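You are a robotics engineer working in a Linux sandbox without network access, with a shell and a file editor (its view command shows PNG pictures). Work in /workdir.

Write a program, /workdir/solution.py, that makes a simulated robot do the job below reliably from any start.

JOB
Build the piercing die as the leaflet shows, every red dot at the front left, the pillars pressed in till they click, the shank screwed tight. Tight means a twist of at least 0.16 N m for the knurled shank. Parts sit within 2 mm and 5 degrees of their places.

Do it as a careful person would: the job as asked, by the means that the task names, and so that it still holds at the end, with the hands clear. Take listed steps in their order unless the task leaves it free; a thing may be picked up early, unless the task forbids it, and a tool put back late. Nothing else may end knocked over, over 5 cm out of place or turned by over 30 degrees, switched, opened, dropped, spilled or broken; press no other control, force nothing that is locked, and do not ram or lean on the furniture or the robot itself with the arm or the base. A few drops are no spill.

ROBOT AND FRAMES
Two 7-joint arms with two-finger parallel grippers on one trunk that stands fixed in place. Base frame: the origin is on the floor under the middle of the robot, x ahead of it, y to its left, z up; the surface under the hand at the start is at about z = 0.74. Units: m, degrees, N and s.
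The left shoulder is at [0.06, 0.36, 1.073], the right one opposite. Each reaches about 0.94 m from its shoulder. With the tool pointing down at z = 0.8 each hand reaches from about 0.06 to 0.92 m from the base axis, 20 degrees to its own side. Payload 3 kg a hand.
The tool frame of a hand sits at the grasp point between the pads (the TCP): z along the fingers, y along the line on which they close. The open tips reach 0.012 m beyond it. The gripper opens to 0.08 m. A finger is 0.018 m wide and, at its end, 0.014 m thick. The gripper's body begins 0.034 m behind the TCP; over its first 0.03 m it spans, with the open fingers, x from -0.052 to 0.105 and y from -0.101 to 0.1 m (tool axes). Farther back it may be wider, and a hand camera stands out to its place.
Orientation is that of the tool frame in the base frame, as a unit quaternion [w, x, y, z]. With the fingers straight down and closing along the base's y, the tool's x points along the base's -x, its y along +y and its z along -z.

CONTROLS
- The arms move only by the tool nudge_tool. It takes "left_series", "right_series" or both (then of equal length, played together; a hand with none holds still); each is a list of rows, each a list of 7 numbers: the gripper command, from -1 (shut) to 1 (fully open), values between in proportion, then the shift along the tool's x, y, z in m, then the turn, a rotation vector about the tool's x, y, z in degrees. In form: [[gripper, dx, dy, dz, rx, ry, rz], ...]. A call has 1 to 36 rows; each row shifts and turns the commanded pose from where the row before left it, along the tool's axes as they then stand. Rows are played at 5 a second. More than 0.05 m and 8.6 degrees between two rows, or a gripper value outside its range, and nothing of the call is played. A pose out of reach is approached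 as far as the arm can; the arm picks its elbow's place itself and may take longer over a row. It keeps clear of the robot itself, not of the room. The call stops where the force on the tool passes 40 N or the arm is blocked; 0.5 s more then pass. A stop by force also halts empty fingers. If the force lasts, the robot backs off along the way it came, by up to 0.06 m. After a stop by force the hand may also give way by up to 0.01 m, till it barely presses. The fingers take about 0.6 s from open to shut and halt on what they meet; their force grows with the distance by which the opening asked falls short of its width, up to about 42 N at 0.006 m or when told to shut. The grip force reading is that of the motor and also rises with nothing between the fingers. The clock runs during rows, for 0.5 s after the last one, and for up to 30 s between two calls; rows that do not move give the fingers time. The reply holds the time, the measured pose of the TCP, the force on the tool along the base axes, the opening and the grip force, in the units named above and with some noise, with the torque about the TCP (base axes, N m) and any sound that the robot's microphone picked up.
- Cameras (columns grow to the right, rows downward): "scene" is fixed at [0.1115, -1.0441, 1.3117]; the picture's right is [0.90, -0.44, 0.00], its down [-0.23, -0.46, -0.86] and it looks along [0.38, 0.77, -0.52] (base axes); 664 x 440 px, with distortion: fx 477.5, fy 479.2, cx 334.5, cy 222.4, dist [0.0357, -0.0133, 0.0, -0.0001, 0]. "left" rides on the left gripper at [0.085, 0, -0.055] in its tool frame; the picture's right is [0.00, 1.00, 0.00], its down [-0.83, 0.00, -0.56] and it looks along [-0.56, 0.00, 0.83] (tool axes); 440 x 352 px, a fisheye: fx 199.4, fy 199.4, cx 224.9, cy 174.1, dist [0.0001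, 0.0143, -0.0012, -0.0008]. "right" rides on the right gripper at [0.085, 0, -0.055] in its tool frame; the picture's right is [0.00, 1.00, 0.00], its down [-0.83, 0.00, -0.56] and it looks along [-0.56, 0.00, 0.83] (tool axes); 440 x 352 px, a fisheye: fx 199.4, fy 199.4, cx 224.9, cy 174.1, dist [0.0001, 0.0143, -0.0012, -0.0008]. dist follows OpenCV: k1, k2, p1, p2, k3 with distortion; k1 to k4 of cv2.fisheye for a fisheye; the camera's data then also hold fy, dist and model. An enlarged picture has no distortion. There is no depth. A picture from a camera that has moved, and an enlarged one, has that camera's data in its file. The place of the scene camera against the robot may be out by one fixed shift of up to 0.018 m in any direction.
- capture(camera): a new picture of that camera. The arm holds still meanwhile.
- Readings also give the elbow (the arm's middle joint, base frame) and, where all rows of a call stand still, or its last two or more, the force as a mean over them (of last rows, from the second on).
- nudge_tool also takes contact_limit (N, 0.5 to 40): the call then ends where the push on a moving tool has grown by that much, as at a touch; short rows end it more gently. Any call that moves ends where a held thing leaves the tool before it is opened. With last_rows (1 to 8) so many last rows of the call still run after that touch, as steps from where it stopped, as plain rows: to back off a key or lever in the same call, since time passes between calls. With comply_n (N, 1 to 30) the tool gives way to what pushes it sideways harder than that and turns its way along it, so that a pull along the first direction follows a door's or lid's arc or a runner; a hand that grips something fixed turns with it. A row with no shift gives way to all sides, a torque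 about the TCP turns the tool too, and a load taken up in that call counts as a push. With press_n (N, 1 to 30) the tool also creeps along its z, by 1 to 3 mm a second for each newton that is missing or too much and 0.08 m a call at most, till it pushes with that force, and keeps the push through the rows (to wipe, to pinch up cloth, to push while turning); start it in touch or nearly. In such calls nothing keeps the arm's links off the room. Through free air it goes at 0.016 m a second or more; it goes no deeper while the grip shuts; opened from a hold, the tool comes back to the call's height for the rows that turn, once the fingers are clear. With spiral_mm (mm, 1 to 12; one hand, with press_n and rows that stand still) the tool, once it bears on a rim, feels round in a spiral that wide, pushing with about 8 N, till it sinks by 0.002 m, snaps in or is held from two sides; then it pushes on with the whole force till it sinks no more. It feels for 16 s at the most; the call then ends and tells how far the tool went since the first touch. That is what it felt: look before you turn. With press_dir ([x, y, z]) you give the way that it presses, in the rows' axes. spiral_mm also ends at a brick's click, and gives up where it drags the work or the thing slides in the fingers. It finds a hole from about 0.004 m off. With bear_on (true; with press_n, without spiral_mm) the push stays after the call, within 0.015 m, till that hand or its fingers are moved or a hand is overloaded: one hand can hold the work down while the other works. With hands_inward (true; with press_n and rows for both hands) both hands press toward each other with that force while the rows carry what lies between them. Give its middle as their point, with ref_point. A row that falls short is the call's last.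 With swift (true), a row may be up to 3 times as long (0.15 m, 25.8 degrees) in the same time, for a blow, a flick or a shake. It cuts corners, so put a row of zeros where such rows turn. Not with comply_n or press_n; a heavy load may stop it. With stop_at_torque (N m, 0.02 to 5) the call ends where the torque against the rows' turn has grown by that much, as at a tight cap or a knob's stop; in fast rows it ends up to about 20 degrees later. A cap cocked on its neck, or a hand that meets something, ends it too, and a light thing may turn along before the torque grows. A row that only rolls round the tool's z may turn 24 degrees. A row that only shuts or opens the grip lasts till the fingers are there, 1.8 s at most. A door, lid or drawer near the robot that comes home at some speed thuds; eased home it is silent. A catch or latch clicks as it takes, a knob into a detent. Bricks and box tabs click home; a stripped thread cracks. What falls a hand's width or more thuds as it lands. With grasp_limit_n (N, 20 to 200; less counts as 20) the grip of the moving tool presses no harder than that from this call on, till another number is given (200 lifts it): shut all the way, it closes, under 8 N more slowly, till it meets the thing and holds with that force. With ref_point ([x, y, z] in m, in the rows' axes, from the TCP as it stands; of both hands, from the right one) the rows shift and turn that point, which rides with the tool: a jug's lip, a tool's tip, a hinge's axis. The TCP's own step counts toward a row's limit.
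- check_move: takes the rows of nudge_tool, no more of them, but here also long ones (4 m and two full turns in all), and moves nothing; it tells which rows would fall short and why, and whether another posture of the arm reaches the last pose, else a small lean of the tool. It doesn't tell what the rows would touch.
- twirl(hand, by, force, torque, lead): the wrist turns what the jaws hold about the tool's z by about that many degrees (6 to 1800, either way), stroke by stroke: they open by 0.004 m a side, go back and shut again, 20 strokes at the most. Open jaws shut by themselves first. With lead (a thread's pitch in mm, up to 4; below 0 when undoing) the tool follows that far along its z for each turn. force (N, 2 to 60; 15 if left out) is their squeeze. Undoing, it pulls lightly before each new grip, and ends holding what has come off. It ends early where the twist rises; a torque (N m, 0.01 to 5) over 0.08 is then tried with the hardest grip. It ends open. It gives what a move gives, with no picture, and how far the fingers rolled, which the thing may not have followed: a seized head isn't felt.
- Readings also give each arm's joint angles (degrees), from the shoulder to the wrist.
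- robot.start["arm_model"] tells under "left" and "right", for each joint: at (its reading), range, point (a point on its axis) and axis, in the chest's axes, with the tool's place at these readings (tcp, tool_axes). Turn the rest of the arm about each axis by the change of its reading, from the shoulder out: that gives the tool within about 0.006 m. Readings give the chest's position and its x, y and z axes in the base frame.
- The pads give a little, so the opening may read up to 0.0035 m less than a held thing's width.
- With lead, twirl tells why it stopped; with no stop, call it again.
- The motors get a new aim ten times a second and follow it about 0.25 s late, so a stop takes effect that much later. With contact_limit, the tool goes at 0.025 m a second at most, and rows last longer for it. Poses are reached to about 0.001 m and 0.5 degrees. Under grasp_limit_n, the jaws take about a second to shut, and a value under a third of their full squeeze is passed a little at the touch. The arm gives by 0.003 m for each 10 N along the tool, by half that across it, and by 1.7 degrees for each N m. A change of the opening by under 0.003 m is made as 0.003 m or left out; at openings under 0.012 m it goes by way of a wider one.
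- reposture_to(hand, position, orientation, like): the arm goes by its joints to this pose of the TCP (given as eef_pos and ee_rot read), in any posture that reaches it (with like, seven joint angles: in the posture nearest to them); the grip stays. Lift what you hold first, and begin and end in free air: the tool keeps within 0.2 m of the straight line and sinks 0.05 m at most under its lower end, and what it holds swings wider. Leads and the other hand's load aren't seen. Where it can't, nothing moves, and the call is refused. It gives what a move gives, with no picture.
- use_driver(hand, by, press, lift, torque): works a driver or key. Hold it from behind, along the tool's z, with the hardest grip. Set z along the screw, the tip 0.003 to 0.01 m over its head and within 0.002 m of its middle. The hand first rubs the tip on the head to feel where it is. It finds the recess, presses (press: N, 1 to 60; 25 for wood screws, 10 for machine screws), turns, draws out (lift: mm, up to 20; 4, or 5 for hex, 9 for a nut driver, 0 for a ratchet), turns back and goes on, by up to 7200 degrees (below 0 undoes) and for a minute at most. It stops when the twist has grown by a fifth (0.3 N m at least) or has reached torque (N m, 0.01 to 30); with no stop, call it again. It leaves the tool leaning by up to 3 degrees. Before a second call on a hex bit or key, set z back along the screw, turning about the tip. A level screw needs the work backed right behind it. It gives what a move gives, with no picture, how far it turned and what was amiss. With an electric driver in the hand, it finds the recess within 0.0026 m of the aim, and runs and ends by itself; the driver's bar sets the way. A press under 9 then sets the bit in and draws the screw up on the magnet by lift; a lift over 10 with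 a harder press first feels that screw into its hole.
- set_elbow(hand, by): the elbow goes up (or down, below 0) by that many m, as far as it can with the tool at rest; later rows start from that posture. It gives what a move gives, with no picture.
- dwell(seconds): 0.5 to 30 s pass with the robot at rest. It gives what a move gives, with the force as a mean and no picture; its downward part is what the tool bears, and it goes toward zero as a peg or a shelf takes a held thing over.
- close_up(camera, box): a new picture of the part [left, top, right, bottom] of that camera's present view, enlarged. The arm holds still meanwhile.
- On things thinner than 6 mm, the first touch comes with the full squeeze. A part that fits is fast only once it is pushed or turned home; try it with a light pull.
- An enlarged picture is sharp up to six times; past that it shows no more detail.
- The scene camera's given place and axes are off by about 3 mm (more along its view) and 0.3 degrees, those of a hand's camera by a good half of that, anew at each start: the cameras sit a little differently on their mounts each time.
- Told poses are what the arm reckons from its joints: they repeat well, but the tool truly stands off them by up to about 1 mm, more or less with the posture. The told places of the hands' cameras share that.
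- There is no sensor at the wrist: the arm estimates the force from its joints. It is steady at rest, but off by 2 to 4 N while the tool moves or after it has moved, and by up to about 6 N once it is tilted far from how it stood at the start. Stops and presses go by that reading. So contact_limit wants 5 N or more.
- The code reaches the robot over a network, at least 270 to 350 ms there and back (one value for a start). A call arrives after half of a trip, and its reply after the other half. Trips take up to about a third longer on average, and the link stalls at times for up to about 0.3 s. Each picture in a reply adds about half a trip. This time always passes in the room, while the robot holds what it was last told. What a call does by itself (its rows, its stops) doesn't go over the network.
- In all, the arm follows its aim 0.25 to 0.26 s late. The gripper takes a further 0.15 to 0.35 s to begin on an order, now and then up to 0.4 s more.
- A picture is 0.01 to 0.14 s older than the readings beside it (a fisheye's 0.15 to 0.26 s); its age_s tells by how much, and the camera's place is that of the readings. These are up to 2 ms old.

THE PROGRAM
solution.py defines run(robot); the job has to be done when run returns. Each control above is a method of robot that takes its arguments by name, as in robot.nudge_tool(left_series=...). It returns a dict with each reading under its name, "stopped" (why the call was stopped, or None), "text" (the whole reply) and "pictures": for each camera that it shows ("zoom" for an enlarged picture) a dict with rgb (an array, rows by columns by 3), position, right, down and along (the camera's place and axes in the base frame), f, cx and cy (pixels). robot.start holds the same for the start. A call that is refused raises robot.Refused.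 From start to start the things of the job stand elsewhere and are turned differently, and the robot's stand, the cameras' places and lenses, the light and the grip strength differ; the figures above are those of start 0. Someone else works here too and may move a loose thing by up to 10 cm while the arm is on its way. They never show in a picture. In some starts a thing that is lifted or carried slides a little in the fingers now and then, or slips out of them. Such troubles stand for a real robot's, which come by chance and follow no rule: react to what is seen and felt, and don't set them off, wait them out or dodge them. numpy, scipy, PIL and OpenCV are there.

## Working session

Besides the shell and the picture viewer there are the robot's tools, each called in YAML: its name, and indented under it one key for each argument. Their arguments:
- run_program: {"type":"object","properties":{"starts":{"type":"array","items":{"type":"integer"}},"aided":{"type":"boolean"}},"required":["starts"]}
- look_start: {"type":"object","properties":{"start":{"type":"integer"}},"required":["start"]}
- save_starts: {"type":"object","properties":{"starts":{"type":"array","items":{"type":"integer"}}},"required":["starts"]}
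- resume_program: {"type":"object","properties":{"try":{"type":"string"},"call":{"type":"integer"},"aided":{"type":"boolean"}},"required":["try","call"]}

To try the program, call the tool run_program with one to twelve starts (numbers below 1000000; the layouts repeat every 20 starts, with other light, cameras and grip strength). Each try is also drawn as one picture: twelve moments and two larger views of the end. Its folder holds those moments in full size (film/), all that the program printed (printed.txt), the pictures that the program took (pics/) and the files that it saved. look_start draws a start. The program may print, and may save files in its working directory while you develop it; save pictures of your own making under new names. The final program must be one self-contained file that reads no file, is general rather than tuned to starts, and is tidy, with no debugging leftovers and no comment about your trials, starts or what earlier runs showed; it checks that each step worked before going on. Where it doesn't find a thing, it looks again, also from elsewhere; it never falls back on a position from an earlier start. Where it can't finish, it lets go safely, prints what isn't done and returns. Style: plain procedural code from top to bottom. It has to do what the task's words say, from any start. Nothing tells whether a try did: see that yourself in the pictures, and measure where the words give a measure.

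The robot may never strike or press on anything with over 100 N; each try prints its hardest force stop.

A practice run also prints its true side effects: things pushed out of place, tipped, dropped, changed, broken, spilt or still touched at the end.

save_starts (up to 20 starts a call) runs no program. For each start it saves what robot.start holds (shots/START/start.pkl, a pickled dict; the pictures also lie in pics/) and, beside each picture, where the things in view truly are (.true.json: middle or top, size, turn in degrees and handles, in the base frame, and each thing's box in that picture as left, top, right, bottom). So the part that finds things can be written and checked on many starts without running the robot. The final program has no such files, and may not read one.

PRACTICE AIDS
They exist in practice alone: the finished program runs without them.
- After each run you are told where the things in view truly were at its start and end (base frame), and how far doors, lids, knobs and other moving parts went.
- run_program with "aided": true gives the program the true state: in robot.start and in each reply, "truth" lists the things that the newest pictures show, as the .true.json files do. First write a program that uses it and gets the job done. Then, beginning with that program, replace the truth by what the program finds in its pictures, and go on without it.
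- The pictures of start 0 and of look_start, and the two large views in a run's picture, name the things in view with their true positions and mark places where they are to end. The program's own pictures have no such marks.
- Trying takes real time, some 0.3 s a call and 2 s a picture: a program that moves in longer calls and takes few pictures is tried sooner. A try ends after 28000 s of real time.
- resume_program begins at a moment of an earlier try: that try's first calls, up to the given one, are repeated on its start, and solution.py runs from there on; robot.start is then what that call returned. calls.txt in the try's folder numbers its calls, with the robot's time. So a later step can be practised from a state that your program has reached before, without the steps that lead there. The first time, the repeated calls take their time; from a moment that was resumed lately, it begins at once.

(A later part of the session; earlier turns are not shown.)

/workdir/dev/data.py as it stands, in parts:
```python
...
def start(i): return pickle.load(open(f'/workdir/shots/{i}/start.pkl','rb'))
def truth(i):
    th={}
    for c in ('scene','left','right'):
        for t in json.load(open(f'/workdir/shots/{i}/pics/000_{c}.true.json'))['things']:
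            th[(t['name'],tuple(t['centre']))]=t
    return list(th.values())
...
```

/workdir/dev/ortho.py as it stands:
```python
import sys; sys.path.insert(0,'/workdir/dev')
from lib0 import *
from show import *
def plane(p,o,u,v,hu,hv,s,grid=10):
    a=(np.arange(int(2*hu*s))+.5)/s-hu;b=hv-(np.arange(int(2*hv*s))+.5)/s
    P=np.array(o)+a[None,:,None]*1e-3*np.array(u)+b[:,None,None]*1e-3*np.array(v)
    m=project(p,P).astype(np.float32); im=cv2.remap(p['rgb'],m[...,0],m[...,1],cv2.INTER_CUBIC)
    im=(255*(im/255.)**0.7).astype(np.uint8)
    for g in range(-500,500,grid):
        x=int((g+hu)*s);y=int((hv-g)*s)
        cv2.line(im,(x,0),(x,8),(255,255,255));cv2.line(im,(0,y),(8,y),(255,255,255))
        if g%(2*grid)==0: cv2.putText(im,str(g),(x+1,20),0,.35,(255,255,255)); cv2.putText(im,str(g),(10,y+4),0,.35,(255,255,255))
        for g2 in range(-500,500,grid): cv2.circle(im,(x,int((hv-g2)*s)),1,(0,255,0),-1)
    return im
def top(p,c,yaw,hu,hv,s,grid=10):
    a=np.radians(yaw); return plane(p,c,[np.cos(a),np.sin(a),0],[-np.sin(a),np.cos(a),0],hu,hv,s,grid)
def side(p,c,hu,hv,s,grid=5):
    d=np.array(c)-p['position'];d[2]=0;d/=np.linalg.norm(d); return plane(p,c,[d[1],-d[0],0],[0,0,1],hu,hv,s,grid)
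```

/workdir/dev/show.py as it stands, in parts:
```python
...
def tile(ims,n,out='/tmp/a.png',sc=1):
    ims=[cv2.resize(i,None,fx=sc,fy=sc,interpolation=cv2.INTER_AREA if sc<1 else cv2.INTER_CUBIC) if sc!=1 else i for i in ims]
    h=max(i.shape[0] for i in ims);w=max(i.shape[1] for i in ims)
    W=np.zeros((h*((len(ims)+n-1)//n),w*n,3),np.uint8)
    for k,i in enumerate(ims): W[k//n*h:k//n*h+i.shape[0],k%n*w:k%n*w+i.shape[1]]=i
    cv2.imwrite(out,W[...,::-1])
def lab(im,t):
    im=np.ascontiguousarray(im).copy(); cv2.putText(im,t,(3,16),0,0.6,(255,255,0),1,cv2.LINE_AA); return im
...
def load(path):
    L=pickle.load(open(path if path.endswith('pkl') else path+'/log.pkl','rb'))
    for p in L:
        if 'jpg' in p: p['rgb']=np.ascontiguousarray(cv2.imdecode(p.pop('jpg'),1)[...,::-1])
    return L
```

```bash
cd /workdir; ls; ls dev runs; cat dev/s1.py
```

```text
dev
mont.py
pics
runs
shots
solution.py
start0
dev:
data.py
dbg.py
e1.py
e2.py
e3.py
e4.py
fit0.py
lib0.py
m1.py
m2.py
m3.py
m4.py
ortho.py
s1.py
s3.py
s3b.py
show.py

runs:
002_start0
003_start0
004_start0
005_start0
006_start7
007_start0
007_start1
007_start2
007_start3
007_start4
007_start5
007_start6
007_start7
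007_start8
007_start9
008_start10
008_start11
008_start12
008_start13
008_start14
008_start15
008_start16
008_start17
008_start18
008_start19
"""Build the piercing die: find the parts with the hand cameras, then fit them in the leaflet's order.

Lengths are in metres unless marked MM. A pose is a 4 x 4 matrix. A thing's own frame lies in the middle
of its underside with z up; a plate's x runs along it and its red dot is at -x, -y.
"""
import cv2
import numpy as np
from scipy.spatial.transform import Rotation

MM = 0.001
TABLE = 0.74
UP = np.array([0.0, 0.0, 1.0])
SIDE = {"left": 1, "right": -1}

ROBOT = None
READ = {}      # the newest readings
ARM = {}       # for each hand: commanded pose, finger command, camera mount, held thing
THINGS = []    # everything that is known to stand on the bench


class Trouble(Exception):
    """A step did not work out."""


# ---------------------------------------------------------------- poses

def shift(x=0.0, y=0.0, z=0.0):
    pose = np.eye(4)
    pose[:3, 3] = x, y, z
    return pose


def turn(axis, degrees):
    c, s = np.cos(np.radians(degrees)), np.sin(np.radians(degrees))
    i, j = {"x": (1, 2), "y": (2, 0), "z": (0, 1)}[axis]
    pose = np.eye(4)
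    pose[i, i], pose[i, j], pose[j, i], pose[j, j] = c, -s, s, c
    return pose


def twist(step):
    """The pose made of a shift step[:3] and a rotation vector step[3:] in radians."""
    pose = shift(*step[:3])
    pose[:3, :3] = cv2.Rodrigues(np.array(step[3:], float))[0]
    return pose


def inverse(pose):
    back = np.eye(4)
    back[:3, :3] = pose[:3, :3].T
    back[:3, 3] = -pose[:3, :3].T @ pose[:3, 3]
    return back


def apply(pose, points):
    return np.asarray(points) @ pose[:3, :3].T + pose[:3, 3]


def rotation_between(a, b):
    """The rotation vector from pose a to pose b in the axes of a, in degrees."""
    return np.degrees(Rotation.from_matrix(a[:3, :3].T @ b[:3, :3]).as_rotvec())


def wrap(degrees):
    return (degrees + 180) % 360 - 180


def yaw_of(pose):
    """How far a pose is turned about the vertical, judged by its y axis."""
    return float(np.degrees(np.arctan2(-pose[0, 1], pose[1, 1])))


def tilt_of(pose):
    return float(np.degrees(np.arccos(np.clip(pose[2, 2], -1, 1))))


def tool_pose(position, yaw=0.0, pitch=0.0):
    """Fingers down and turned by yaw; a positive pitch raises the camera's side."""
    return shift(*position) @ turn("z", yaw) @ turn("y", 180 + pitch)


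def lifted(pose, height):
    return shift(z=height) @ pose
```

```bash
cd /workdir; cat dev/s3.py dev/s3b.py dev/dbg.py dev/show.py dev/data.py; cat solution.py | tail -60
```

```text
# ---------------------------------------------------------------- the arms

def note(reply):
    READ.update({key: value for key, value in reply.items() if key != "pictures"})
    return reply


def measured(hand):
    w, x, y, z = READ[hand + "_ee_rot"]
    pose = shift(*READ[hand + "_eef_pos"])
    pose[:3, :3] = Rotation.from_quat([x, y, z, w]).as_matrix()
    return pose


def joints_of(hand):
    return np.array(READ[hand + "_joint angles"], float)


def set_up(robot):
    global ROBOT
    ROBOT = robot
    note(robot.start)
    THINGS.clear()
    for hand in SIDE:
        model = robot.start["arm_model"][hand]
        chest = shift(*READ["chest position"])
        chest[:3, :3] = np.array(READ["chest axes"]).T
        tool = shift(*model["tcp"])
        tool[:3, :3] = Rotation.from_matrix(np.array(model["tool_axes"]).T).as_matrix()
        axes = np.array(model["axis"]) @ chest[:3, :3].T
        lens = robot.start["pictures"][hand]
        ARM[hand] = {"aim": measured(hand), "gap": READ[hand + "_width"], "held": None,
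                     "mount": np.eye(4), "calibrated": False, "lens": lens,
                     "camera": inverse(measured(hand)) @ camera_pose(lens),
                     "at": np.array(model["at"]), "range": np.array(model["range"]), "tool": chest @ tool,
                     "points": apply(chest, model["point"]),
                     "axes": axes / np.linalg.norm(axes, axis=1, keepdims=True)}


def between(a, b, share):
    pose = a @ twist(np.r_[0, 0, 0, np.radians(rotation_between(a, b)) * share])
    pose[:3, 3] = a[:3, 3] + share * (b[:3, 3] - a[:3, 3])
    return pose


def rows_along(start, poses, gap, step=0.04, spin=8.0):
    """The rows that lead from start through the poses."""
    rows = []
    for goal in poses:
        count = int(np.ceil(max(np.linalg.norm(goal[:3, 3] - start[:3, 3]) / step,
                                np.linalg.norm(rotation_between(start, goal)) / spin, 1)))
        before = start
        for i in range(count):
            pose = between(start, goal, (i + 1) / count)
            rows.append([float(np.clip(gap / 0.04 - 1, -1, 1))] + apply(inverse(before), pose[:3, 3]).tolist()
                        + rotation_between(before, pose).tolist())
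            before = pose
        start = goal
    return rows


def move(hand, *poses, step=0.04, rest=0, **options):
    """Lead the tool through the poses. Returns why it was stopped, or None."""
    arm = ARM[hand]
    rows = rows_along(arm["aim"], poses, arm["gap"], step)
    rows += [rows[0][:1] + [0.0] * 6] * rest
    for first in range(0, len(rows), 36):
        reply = note(ROBOT.nudge_tool(**{hand + "_series": rows[first:first + 36]}, **options))
        if reply["stopped"]:
            arm["aim"] = measured(hand)
            return reply["stopped"]
    arm["aim"] = poses[-1]
    return None


# ---------------------------------------------------------------- the cameras

def camera_pose(picture):
    pose = shift(*picture["position"])
    pose[:3, :3] = Rotation.from_matrix(np.c_[picture["right"], picture["down"], picture["along"]]).as_matrix()
    return pose


def fisheye_pixels(lens, slopes):
    """Where directions, given as right and down over along, show in the plain picture."""
    radius = np.linalg.norm(slopes, axis=1, keepdims=True) + 1e-9
    angle = np.arctan(radius)
    angle = angle * (1 + sum(k * angle ** (2 * i + 2) for i, k in enumerate(lens["dist"])))
    return slopes / radius * angle * lens["f"] + [lens["cx"], lens["cy"]]


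def box_for(lens, middle, half):
    """The box whose enlargement shows a square of directions."""
    height, width = lens["rgb"].shape[:2]
    centre = fisheye_pixels(lens, middle[None])[0]
    low = fisheye_pixels(lens, middle - np.diag([half, half])).diagonal().copy()
    high = fisheye_pixels(lens, middle + np.diag([half, half])).diagonal().copy()
    for _ in range(8):
        corners = np.array([[x, y] for x in (low[0], high[0]) for y in (low[1], high[1])])
        angles = (corners - [lens["cx"], lens["cy"]]) / lens["f"]
        radius = np.linalg.norm(angles, axis=1, keepdims=True) + 1e-9
        slopes = angles / radius * np.tan(np.minimum(radius, 1.25))
        low = centre + (low - centre) * np.clip(half / np.maximum(middle - slopes.min(0), 1e-3), 0.7, 1.3) ** 0.7
        high = centre + (high - centre) * np.clip(half / np.maximum(slopes.max(0) - middle, 1e-3), 0.7, 1.3) ** 0.7
    low = np.clip(low, 0, [width - 12, height - 12])
    high = np.clip(high, low + 12, [width, height])
    return [round(float(v), 1) for v in (*low, *high)]


def photo(hand, points):
    """An enlarged picture from the hand's camera that just shows these points."""
    arm = ARM[hand]
    seen = apply(inverse(measured(hand) @ arm["camera"]), points)
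    slopes = np.clip(seen[:, :2] / np.maximum(seen[:, 2:], 0.02), [-1.5, -1.25], [1.5, 0.9])
    half = max(np.ptp(slopes, axis=0).max() / 2, 0.15)
    box = box_for(arm["lens"], (slopes.min(0) + slopes.max(0)) / 2, half)
    zoom = ROBOT.close_up(camera=hand, box=box)["pictures"]["zoom"]
    told = camera_pose(zoom)
    picture = {"rgb": np.asarray(zoom["rgb"]), "f": zoom["f"], "centre": np.array([zoom["cx"], zoom["cy"]]),
               "told": told, "pose": told @ arm["mount"], "tool": told @ inverse(arm["camera"]),
               "hand": hand, "width": READ[hand + "_width"]}
    DEBUG_keep(picture)  # DEBUG
    return picture


def project(picture, points):
    seen = apply(inverse(picture["pose"]), points)
    return picture["f"] * seen[..., :2] / np.maximum(seen[..., 2:], 1e-3) + picture["centre"]


def around(middle, reach):
    return np.asarray(middle) + reach * np.array([[1, 0, 0], [-1, 0, 0], [0, 1, 0], [0, -1, 0]])


# ---------------------------------------------------------------- reach

def forward(hand, joints):
    """The tool's pose, and a point on each joint's axis with that axis, for these joint angles."""
    arm = ARM[hand]
    rotation, offset = np.eye(3), np.zeros(3)
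    points, axes = [], []
    for point, axis, angle in zip(arm["points"], arm["axes"], np.radians(joints - arm["at"])):
        points.append(rotation @ point + offset)
        axes.append(rotation @ axis)
        rotation = rotation @ cv2.Rodrigues(axis * angle)[0]
        offset = points[-1] - rotation @ point
    pose = shift(*offset)
    pose[:3, :3] = rotation
    return pose @ arm["tool"], np.array(points), np.array(axes)


def heading(hand, pose):
    away = pose[:3, 3] - ARM[hand]["points"][0]
    return float(np.degrees(np.arctan2(away[1], away[0])))


def unwound_yaw(hand, pose):
    """The pose's yaw, on that full turn which the wrist can take."""
    middle = heading(hand, pose) - 45 * SIDE[hand]
    return middle + wrap(yaw_of(pose) - middle)


def posture(hand, pose):
    """Elbow-up joint angles that reach the pose, or None."""
    arm = ARM[hand]
    swing = -SIDE[hand] * heading(hand, pose)
    rest = np.array([swing, 15, 0, 110, 0, 55, swing + SIDE[hand] * unwound_yaw(hand, pose)])
    joints = rest.copy()
    for i in range(30):
        tool, points, axes = forward(hand, joints)
        miss = np.r_[pose[:3, 3] - tool[:3, 3], 0.3 * cv2.Rodrigues(pose[:3, :3] @ tool[:3, :3].T)[0].ravel()]
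        if i > 3 and np.linalg.norm(miss) < 0.5 * MM:
            return joints
        jacobian = np.r_[np.cross(axes, tool[:3, 3] - points).T, 0.3 * axes.T]
        solver = jacobian.T @ np.linalg.inv(jacobian @ jacobian.T + 1e-4 * np.eye(6))
        pull = np.radians(rest - joints) * [0, 0, 0.3, 0, 0, 0, 0] * (i < 4)
        step = np.degrees(solver @ (miss - jacobian @ pull) + pull)
        joints = np.clip(joints + step / max(1, np.abs(step).max() / 25), *arm["range"].T)
    return None


def strain(hand, pose):
    """0 for a pose in easy reach, up to 1 near a limit of the arm, more for one that it should not take."""
    wrist = pose[:3, 3] - 0.207 * pose[:3, 2] - ARM[hand]["points"][0]
    along = wrist @ pose[:3, 2]
    stretch = np.hypot(along, np.linalg.norm(wrist - along * pose[:3, 2]) - 0.088)
    joints = posture(hand, pose) if stretch < 0.713 else None
    if joints is None:
        return 9.0
    room = np.minimum(joints - ARM[hand]["range"][:, 0], ARM[hand]["range"][:, 1] - joints)
    return float(max(0, (stretch - 0.66) / 0.053, (25 - room.min()) / 20))


import pickle, time
np.set_printoptions(suppress=True, precision=4, linewidth=200)
DEBUG_LOG = []
def DEBUG_keep(picture):
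    picture["n"] = len(DEBUG_LOG); picture["time"] = READ["time"]
    DEBUG_LOG.append(picture)
def DEBUG_dump():
    out = []
    for p in DEBUG_LOG:
        q = {k: v for k, v in p.items() if k in ("f", "centre", "told", "pose", "tool", "hand", "width", "n", "time", "tag", "things", "fits")}
        q["jpg"] = cv2.imencode(".jpg", p["rgb"][..., ::-1], [cv2.IMWRITE_JPEG_QUALITY, 97, cv2.IMWRITE_JPEG_SAMPLING_FACTOR, cv2.IMWRITE_JPEG_SAMPLING_FACTOR_444])[1]
        out.append(q)
    pickle.dump(out, open("log.pkl", "wb"))

import sys,pickle,numpy as np,cv2
def tile(ims,n,out='/tmp/a.png',sc=1):
    ims=[cv2.resize(i,None,fx=sc,fy=sc,interpolation=cv2.INTER_AREA if sc<1 else cv2.INTER_CUBIC) if sc!=1 else i for i in ims]
    h=max(i.shape[0] for i in ims);w=max(i.shape[1] for i in ims)
    W=np.zeros((h*((len(ims)+n-1)//n),w*n,3),np.uint8)
    for k,i in enumerate(ims): W[k//n*h:k//n*h+i.shape[0],k%n*w:k%n*w+i.shape[1]]=i
    cv2.imwrite(out,W[...,::-1])
def lab(im,t):
    im=np.ascontiguousarray(im).copy(); cv2.putText(im,t,(3,16),0,0.6,(255,255,0),1,cv2.LINE_AA); return im
if __name__=='__main__':
    L=pickle.load(open(sys.argv[1],'rb')); idx=eval(sys.argv[2]) if len(sys.argv)>2 else range(len(L))
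    tile([lab(L[i]['rgb'],f"{i} {L[i]['tag']}") for i in idx if i<len(L)],int(sys.argv[3]),sc=float(sys.argv[4]))
def load(path):
    L=pickle.load(open(path if path.endswith('pkl') else path+'/log.pkl','rb'))
    for p in L:
        if 'jpg' in p: p['rgb']=np.ascontiguousarray(cv2.imdecode(p.pop('jpg'),1)[...,::-1])
    return L
import json,pickle,numpy as np
def start(i): return pickle.load(open(f'/workdir/shots/{i}/start.pkl','rb'))
def truth(i):
    th={}
    for c in ('scene','left','right'):
        for t in json.load(open(f'/workdir/shots/{i}/pics/000_{c}.true.json'))['things']:
            th[(t['name'],tuple(t['centre']))]=t
    return list(th.values())
def origin(i):
    d=[t['centre'] for t in truth(i) if t['name']=='dowel']
    d.sort(key=lambda c:c[1]); return np.array([d[1][0]-0.015,d[1][1]-0.013])
    swing = -SIDE[hand] * heading(hand, pose)
    rest = np.array([swing, 15, 0, 110, 0, 55, swing + SIDE[hand] * unwound_yaw(hand, pose)])
    joints = rest.copy()
    for i in range(30):
        tool, points, axes = forward(hand, joints)
        miss = np.r_[pose[:3, 3] - tool[:3, 3], 0.3 * cv2.Rodrigues(pose[:3, :3] @ tool[:3, :3].T)[0].ravel()]
        if i > 3 and np.linalg.norm(miss) < 0.5 * MM:
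            return joints
        jacobian = np.r_[np.cross(axes, tool[:3, 3] - points).T, 0.3 * axes.T]
        solver = jacobian.T @ np.linalg.inv(jacobian @ jacobian.T + 1e-4 * np.eye(6))
        pull = np.radians(rest - joints) * [0, 0, 0.3, 0, 0, 0, 0] * (i < 4)
        step = np.degrees(solver @ (miss - jacobian @ pull) + pull)
        joints = np.clip(joints + step / max(1, np.abs(step).max() / 25), *arm["range"].T)
    return None


def strain(hand, pose):
    """0 for a pose in easy reach, up to 1 near a limit of the arm, more for one that it should not take."""
    wrist = pose[:3, 3] - 0.207 * pose[:3, 2] - ARM[hand]["points"][0]
    along = wrist @ pose[:3, 2]
    stretch = np.hypot(along, np.linalg.norm(wrist - along * pose[:3, 2]) - 0.088)
    joints = posture(hand, pose) if stretch < 0.713 else None
    if joints is None:
        return 9.0
    room = np.minimum(joints - ARM[hand]["range"][:, 0], ARM[hand]["range"][:, 1] - joints)
    return float(max(0, (stretch - 0.66) / 0.053, (25 - room.min()) / 20))


import pickle, time
np.set_printoptions(suppress=True, precision=4, linewidth=200)
DEBUG_LOG = []
def DEBUG_keep(picture):
    picture["n"] = len(DEBUG_LOG); picture["time"] = READ["time"]
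    DEBUG_LOG.append(picture)
def DEBUG_dump():
    out = []
    for p in DEBUG_LOG:
        q = {k: v for k, v in p.items() if k in ("f", "centre", "told", "pose", "tool", "hand", "width", "n", "time", "tag", "things", "fits")}
        q["jpg"] = cv2.imencode(".jpg", p["rgb"][..., ::-1], [cv2.IMWRITE_JPEG_QUALITY, 97, cv2.IMWRITE_JPEG_SAMPLING_FACTOR, cv2.IMWRITE_JPEG_SAMPLING_FACTOR_444])[1]
        out.append(q)
    pickle.dump(out, open("log.pkl", "wb"))

def run(robot):
    set_up(robot)
    d=[t['centre'] for t in robot.start['truth'] if t['name']=='dowel']; d.sort(key=lambda c:c[1]); shoe=np.array(d[1])-[0.04,0.253,0]
    PARK={"left":tool_pose([0.33,0.55,1.1]),"right":tool_pose([0.33,-0.6,1.1])}
    for hand in SIDE:
        a=ARM[hand]["aim"]; move(hand,lifted(a,max(0,1.08-a[2,3])),PARK[hand])
    for rnd,(x0,ys) in enumerate(((0.56,(0.32,0.1,-0.1,-0.3,-0.5,-0.7)),(shoe[0]+0.08,shoe[1]+np.array([0.5,0.3,0.1,-0.1,-0.3,-0.5])))):
        for hand in SIDE:
            for y in ys:
                if (y>0)!=(hand=='left'): continue
                x=x0
                while strain(hand,tool_pose([x,y,1.06],0,10))>0.8: x-=0.02
                s=move(hand,tool_pose([x,y,1.06],0,10),rest=2)
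                e=(measured(hand)-ARM[hand]["aim"])[:3,3]*1000
                if s or abs(e).max()>2: print(hand,x,y,s,e,joints_of(hand),posture(hand,ARM[hand]["aim"]))
                for dx in(-0.13,0.08): photo(hand,around([x0+dx,y,TABLE],0.2))
            move(hand,PARK[hand])
    DEBUG_dump()
```

View /workdir/start0/pics/000_scene.png

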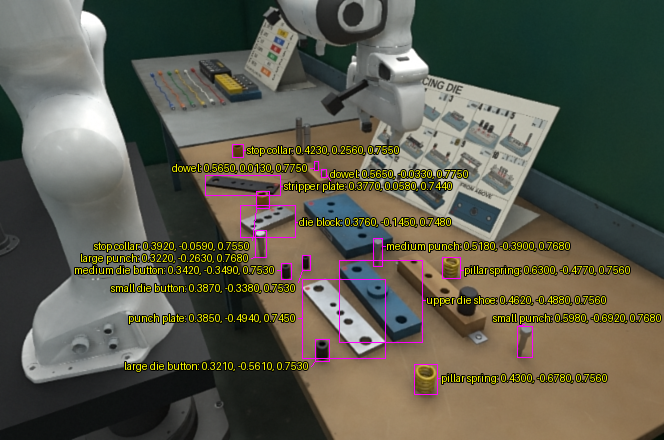

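```bash
cd /workdir/dev; cat fit0.py; python3 -c "
from show import *
L=load('/workdir/runs/007_start0')
tile([lab(p['rgb'],str(i)) for i,p in enumerate(L[12:])],4,sc=1)
print([(round(p['f']),p['tool'][:3,3].round(2)) for p in L])
"
```

```text
import sys; sys.path.insert(0,'/workdir/dev')
from ortho import *
Z=np.array([0,0,1.])
def ring(x,y,z,r,n=40):
    a=np.arange(n)*2*np.pi/n;c,s=np.cos(a),np.sin(a)
    return np.c_[x+r*c,y+r*s,z+0*a],np.c_[-s,c,0*a]
def seg(a,b,n=24):
    a,b=np.array(a,float),np.array(b,float);t=(np.arange(n)+1)/(n+1)
    return a+t[:,None]*(b-a),np.tile((b-a)/np.linalg.norm(b-a),(n,1))
def rect(L,W,z):
    c=[(-L/2,-W/2,z),(L/2,-W/2,z),(L/2,W/2,z),(-L/2,W/2,z)]
    return [seg(c[i],c[(i+1)%4],40 if i%2==0 else 20) for i in range(4)]
def mounted(p,m):
    A=np.c_[p['right'],p['down'],p['along']]; U,_,V=np.linalg.svd(A);A=U@V
    B=A@Rot.from_rotvec(np.radians(m[3:])).as_matrix()
    return dict(p,position=p['position']+A@m[:3]*1e-3,right=B[:,0],down=B[:,1],along=B[:,2])
def hits(p,P,T,reach):
    u=project(p,P);t=project(p,P+T*1e-4)-u;t/=np.linalg.norm(t,axis=1,keepdims=True)+1e-12;n=np.c_[t[:,1],-t[:,0]]
    s=np.arange(-reach-1.5,reach+1.6,.5)
    if 'soft' not in p: p['soft']=cv2.GaussianBlur(p['rgb'].astype(np.float32),(0,0),0.6)
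    pr=0
    for k in(-1.5,0,1.5):
        m=(u[:,None]+s[None,:,None]*n[:,None]+k*t[:,None]).astype(np.float32)
        pr=pr+cv2.remap(p['soft'],m[...,0],m[...,1],cv2.INTER_CUBIC,borderMode=cv2.BORDER_REPLICATE)/3
    g=np.linalg.norm(pr[:,2:]-pr[:,:-2],axis=2);s=s[1:-1]
    a,b,c=g[:,:-2],g[:,1:-1],g[:,2:]
    pk=(b>=a)&(b>c)&(b>3); off=s[1:-1]+0.25*(a-c)/np.minimum(a-2*b+c,-1e-6)
    ok=(u>3).all(1)&(u<436).all(1)
    return u,n,np.where(pk,off,0),b*pk*ok[:,None]
def fit(pics,model,x,free,sched=(8,6,4,3,2,1.5,1,1,.8,.8)):
    "model(x,i)->pic,P,T ; x dict, free dict name->sigma"
    x=dict(x);x0=dict(x);ks=list(free)
    for sg in sched:
        H=np.diag([1/free[k]**2 for k in ks]);b=np.array([(x0[k]-x[k])/free[k]**2 for k in ks]);st=[]
        for i in range(len(pics)):
            p,P,T=model(x,i);u,n,off,g=hits(p,P,T,int(3*sg+1));pics[i]['soft']=p['soft']
            w=g/(g+15)*np.exp(-.5*(off/sg)**2);j=w.argmax(1);r=off[np.arange(len(j)),j];w=w.max(1)
            J=[]
            for k in ks:
                p2,P2,_=model(dict(x,**{k:x[k]+.01}),i);J.append(((project(p2,P2)-u)*n).sum(1)/.01)
            J=np.array(J).T;H+=J.T@(J*w[:,None]);b+=J.T@(w*r);st.append((np.sqrt((w*r*r).sum()/(w.sum()+1e-9)),w.mean()))
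        d=np.linalg.solve(H,b)
        for k,v in zip(ks,d): x[k]+=v
    return x,np.array(st)
def draw(p,P,sc=2):
    im=cv2.resize((255*(p['rgb']/255.)**.7).astype(np.uint8),None,fx=sc,fy=sc,interpolation=cv2.INTER_CUBIC)
    for u in (project(p,P)+.5)*sc-.5:
        if abs(u).max()<5000: cv2.circle(im,(int(round(u[0])),int(round(u[1]))),1,(0,255,0),-1)
    return im
def place(x,fs):
    P=np.vstack([f[0] for f in fs]);T=np.vstack([f[1] for f in fs]);R=Rz(x['yaw'])
    return (P@R.T+[x['X'],x['Y'],x['Z']])*1e-3,T@R.T
M=['m0','m1','m2','m3','m4','m5']
def mt(x): return np.array([x[k] for k in M])
def pr(x,ks=None): print({k:round(float(v),2) for k,v in x.items() if ks is None or k in ks})
[(371, array([0.56, 0.32, 1.06])), (461, array([0.56, 0.32, 1.06])), (372, array([0.56, 0.1 , 1.06])), (461, array([0.56, 0.1 , 1.06])), (370, array([ 0.56, -0.1 ,  1.06])), (460, array([ 0.56, -0.1 ,  1.06])), (370, array([ 0.56, -0.3 ,  1.06])), (461, array([ 0.56, -0.3 ,  1.06])), (371, array([ 0.56, -0.5 ,  1.06])), (460, array([ 0.56, -0.5 ,  1.06])), (371, array([ 0.56, -0.7 ,  1.06])), (461, array([ 0.56, -0.7 ,  1.06])), (370, array([0.61, 0.26, 1.06])), (461, array([0.61, 0.26, 1.06])), (372, array([0.6 , 0.06, 1.06])), (461, array([0.61, 0.06, 1.06])), (371, array([ 0.61, -0.14,  1.06])), (461, array([ 0.6 , -0.14,  1.06])), (372, array([ 0.6 , -0.34,  1.06])), (461, array([ 0.6 , -0.34,  1.06])), (372, array([ 0.6 , -0.54,  1.06])), (461, array([ 0.6 , -0.54,  1.06])), (371, array([ 0.6 , -0.74,  1.06])), (462, array([ 0.6 , -0.74,  1.06]))]
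```

View /tmp/a.png

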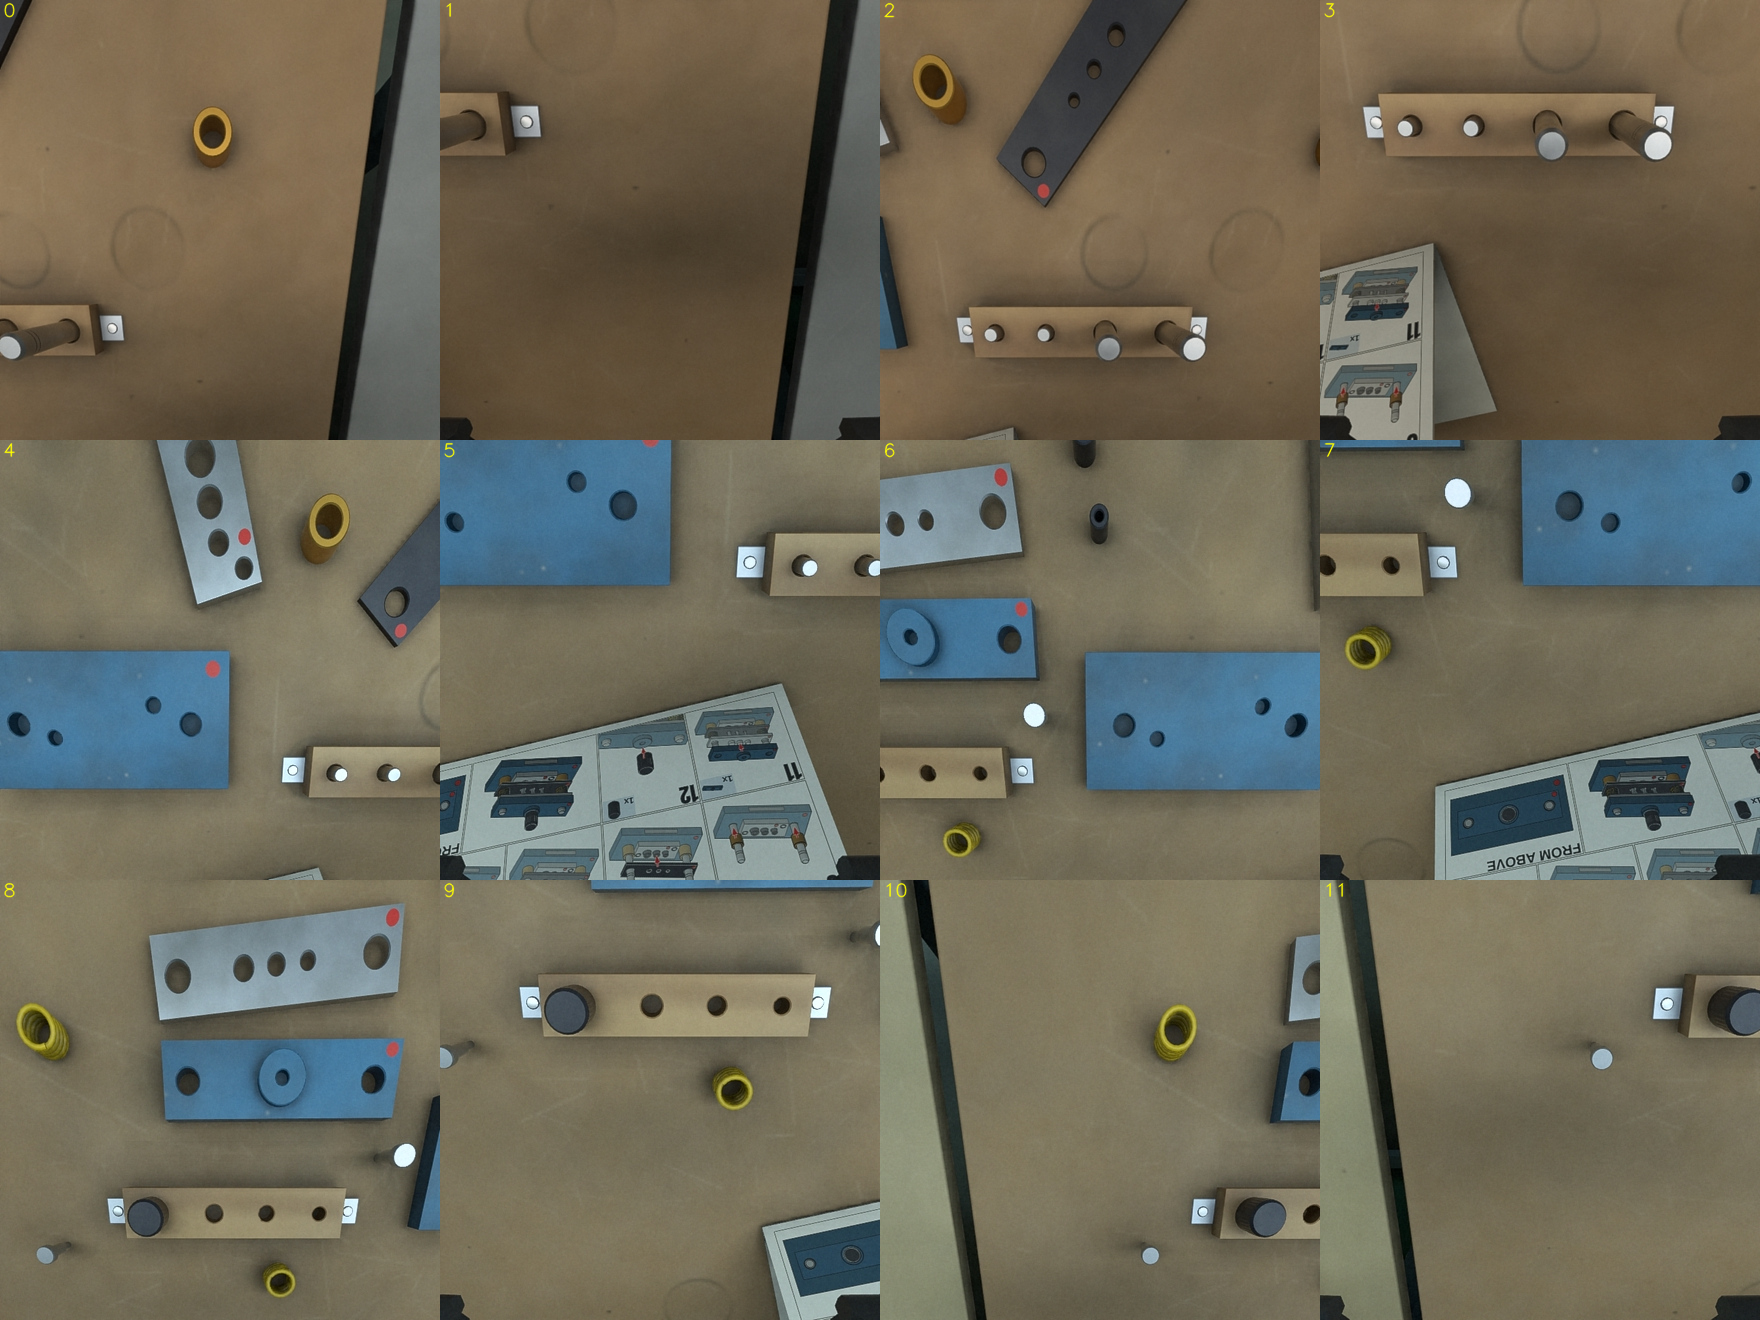

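```bash
cd /workdir/dev; python3 -c "
from data import *
for i in range(20):
    t=truth(i); print(i,[x['centre'][2] for x in t if x['name'] in('die block','dowel')],len(t),start(i)['chest position'])
print(truth(0)[0]); print([(x['name'],x.get('size')) for x in truth(0)])
from show import *
L=pickle.load(open('/workdir/runs/004_start0/log.pkl','rb'))
print([(i,p['tag']) for i,p in enumerate(L)]); print(L[0].keys())
"
```

```text
0 [0.775, 0.775, 0.748] 16 [0.0001, 0.0001, 1.0729]
1 [0.775, 0.775, 0.748] 16 [-0.0001, -0.0, 1.0732]
2 [0.775, 0.775, 0.748] 16 [-0.0, 0.0001, 1.0732]
3 [0.775, 0.775, 0.748] 16 [-0.0002, -0.0001, 1.0731]
4 [0.775, 0.775, 0.748] 16 [0.0, 0.0, 1.0729]
5 [0.775, 0.775, 0.748] 16 [-0.0, -0.0001, 1.0729]
6 [0.775, 0.775, 0.748] 16 [0.0, 0.0001, 1.0731]
7 [0.775, 0.775, 0.748] 16 [-0.0, -0.0, 1.073]
8 [0.775, 0.775, 0.748] 16 [0.0001, -0.0001, 1.073]
9 [0.775, 0.775, 0.748] 16 [-0.0001, 0.0001, 1.0728]
10 [0.775, 0.775, 0.748] 16 [-0.0001, -0.0001, 1.073]
11 [0.775, 0.775, 0.748] 16 [0.0002, -0.0001, 1.0729]
12 [0.775, 0.775, 0.748] 16 [0.0001, 0.0, 1.073]
13 [0.775, 0.775, 0.748] 16 [-0.0001, 0.0, 1.0729]
14 [0.775, 0.775, 0.748] 16 [0.0001, 0.0001, 1.0731]
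15 [0.775, 0.775, 0.748] 16 [-0.0002, 0.0001, 1.073]
16 [0.775, 0.775, 0.748] 16 [0.0, 0.0001, 1.0731]
17 [0.775, 0.775, 0.748] 16 [-0.0, 0.0001, 1.0731]
18 [0.775, 0.775, 0.748] 16 [-0.0, 0.0001, 1.0729]
19 [0.775, 0.775, 0.748] 16 [-0.0002, -0.0, 1.0732]
{'name': 'dowel', 'centre': [0.565, 0.013, 0.775], 'size': [0.012, 0.012, 0.028], 'yaw': -90.0, 'tilt': 0, 'foot_top_z': [0.761, 0.789], 'box': [397, 141, 408, 152]}
[('dowel', [0.012, 0.012, 0.028]), ('stop collar', [0.03, 0.03, 0.03]), ('pillar spring', [0.03, 0.03, 0.032]), ('dowel', [0.012, 0.012, 0.028]), ('stop collar', [0.03, 0.03, 0.03]), ('pillar spring', [0.03, 0.03, 0.032]), ('small die button', [0.014, 0.014, 0.026]), ('small punch', [0.016, 0.016, 0.056]), ('medium die button', [0.017, 0.017, 0.026]), ('medium punch', [0.018, 0.018, 0.056]), ('large die button', [0.02, 0.02, 0.026]), ('large punch', [0.02, 0.02, 0.056]), ('die block', [0.112, 0.054, 0.016]), ('stripper plate', [0.188, 0.05, 0.008]), ('punch plate', [0.188, 0.05, 0.01]), ('upper die shoe', [0.192, 0.054, 0.033])]
[(0, 'shoe'), (1, 'shoe'), (2, 'shoe'), (3, 'shoe'), (4, 'shoe'), (5, 'shoe'), (6, 'shoe'), (7, 'shoe'), (8, 'shoe'), (9, 'shoe'), (10, 'shoe'), (11, 'shoe'), (12, 'shoe'), (13, 'shoe'), (14, 'shoe'), (15, 'die'), (16, 'die'), (17, 'die'), (18, 'die'), (19, 'punchplate'), (20, 'punchplate'), (21, 'punchplate'), (22, 'punchplate'), (23, 'upper'), (24, 'upper'), (25, 'upper'), (26, 'upper'), (27, 'rack2'), (28, 'rack2'), (29, 'shank'), (30, 'rack2'), (31, 'rack2'), (32, 'shank'), (33, 'bs'), (34, 'bs'), (35, 'bm'), (36, 'bm'), (37, 'bl'), (38, 'bl'), (39, 'ps'), (40, 'ps'), (41, 'pm'), (42, 'pm'), (43, 'pl'), (44, 'pl'), (45, 'spring'), (46, 'spring'), (47, 'collar'), (48, 'collar'), (49, 'strip'), (50, 'strip'), (51, 'strip'), (52,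 'strip'), (53, 'strip'), (54, 'strip'), (55, 'rack1'), (56, 'rack1'), (57, 'pillar'), (58, 'dowel'), (59, 'rack1'), (60, 'rack1'), (61, 'pillar'), (62, 'dowel'), (63, 'rack1'), (64, 'rack1'), (65, 'pillar'), (66, 'dowel')]
dict_keys(['position', 'right', 'down', 'along', 'f', 'cx', 'cy', 'age_s', 'rgb', 'tag', 'state', 'hand', 'box'])
```

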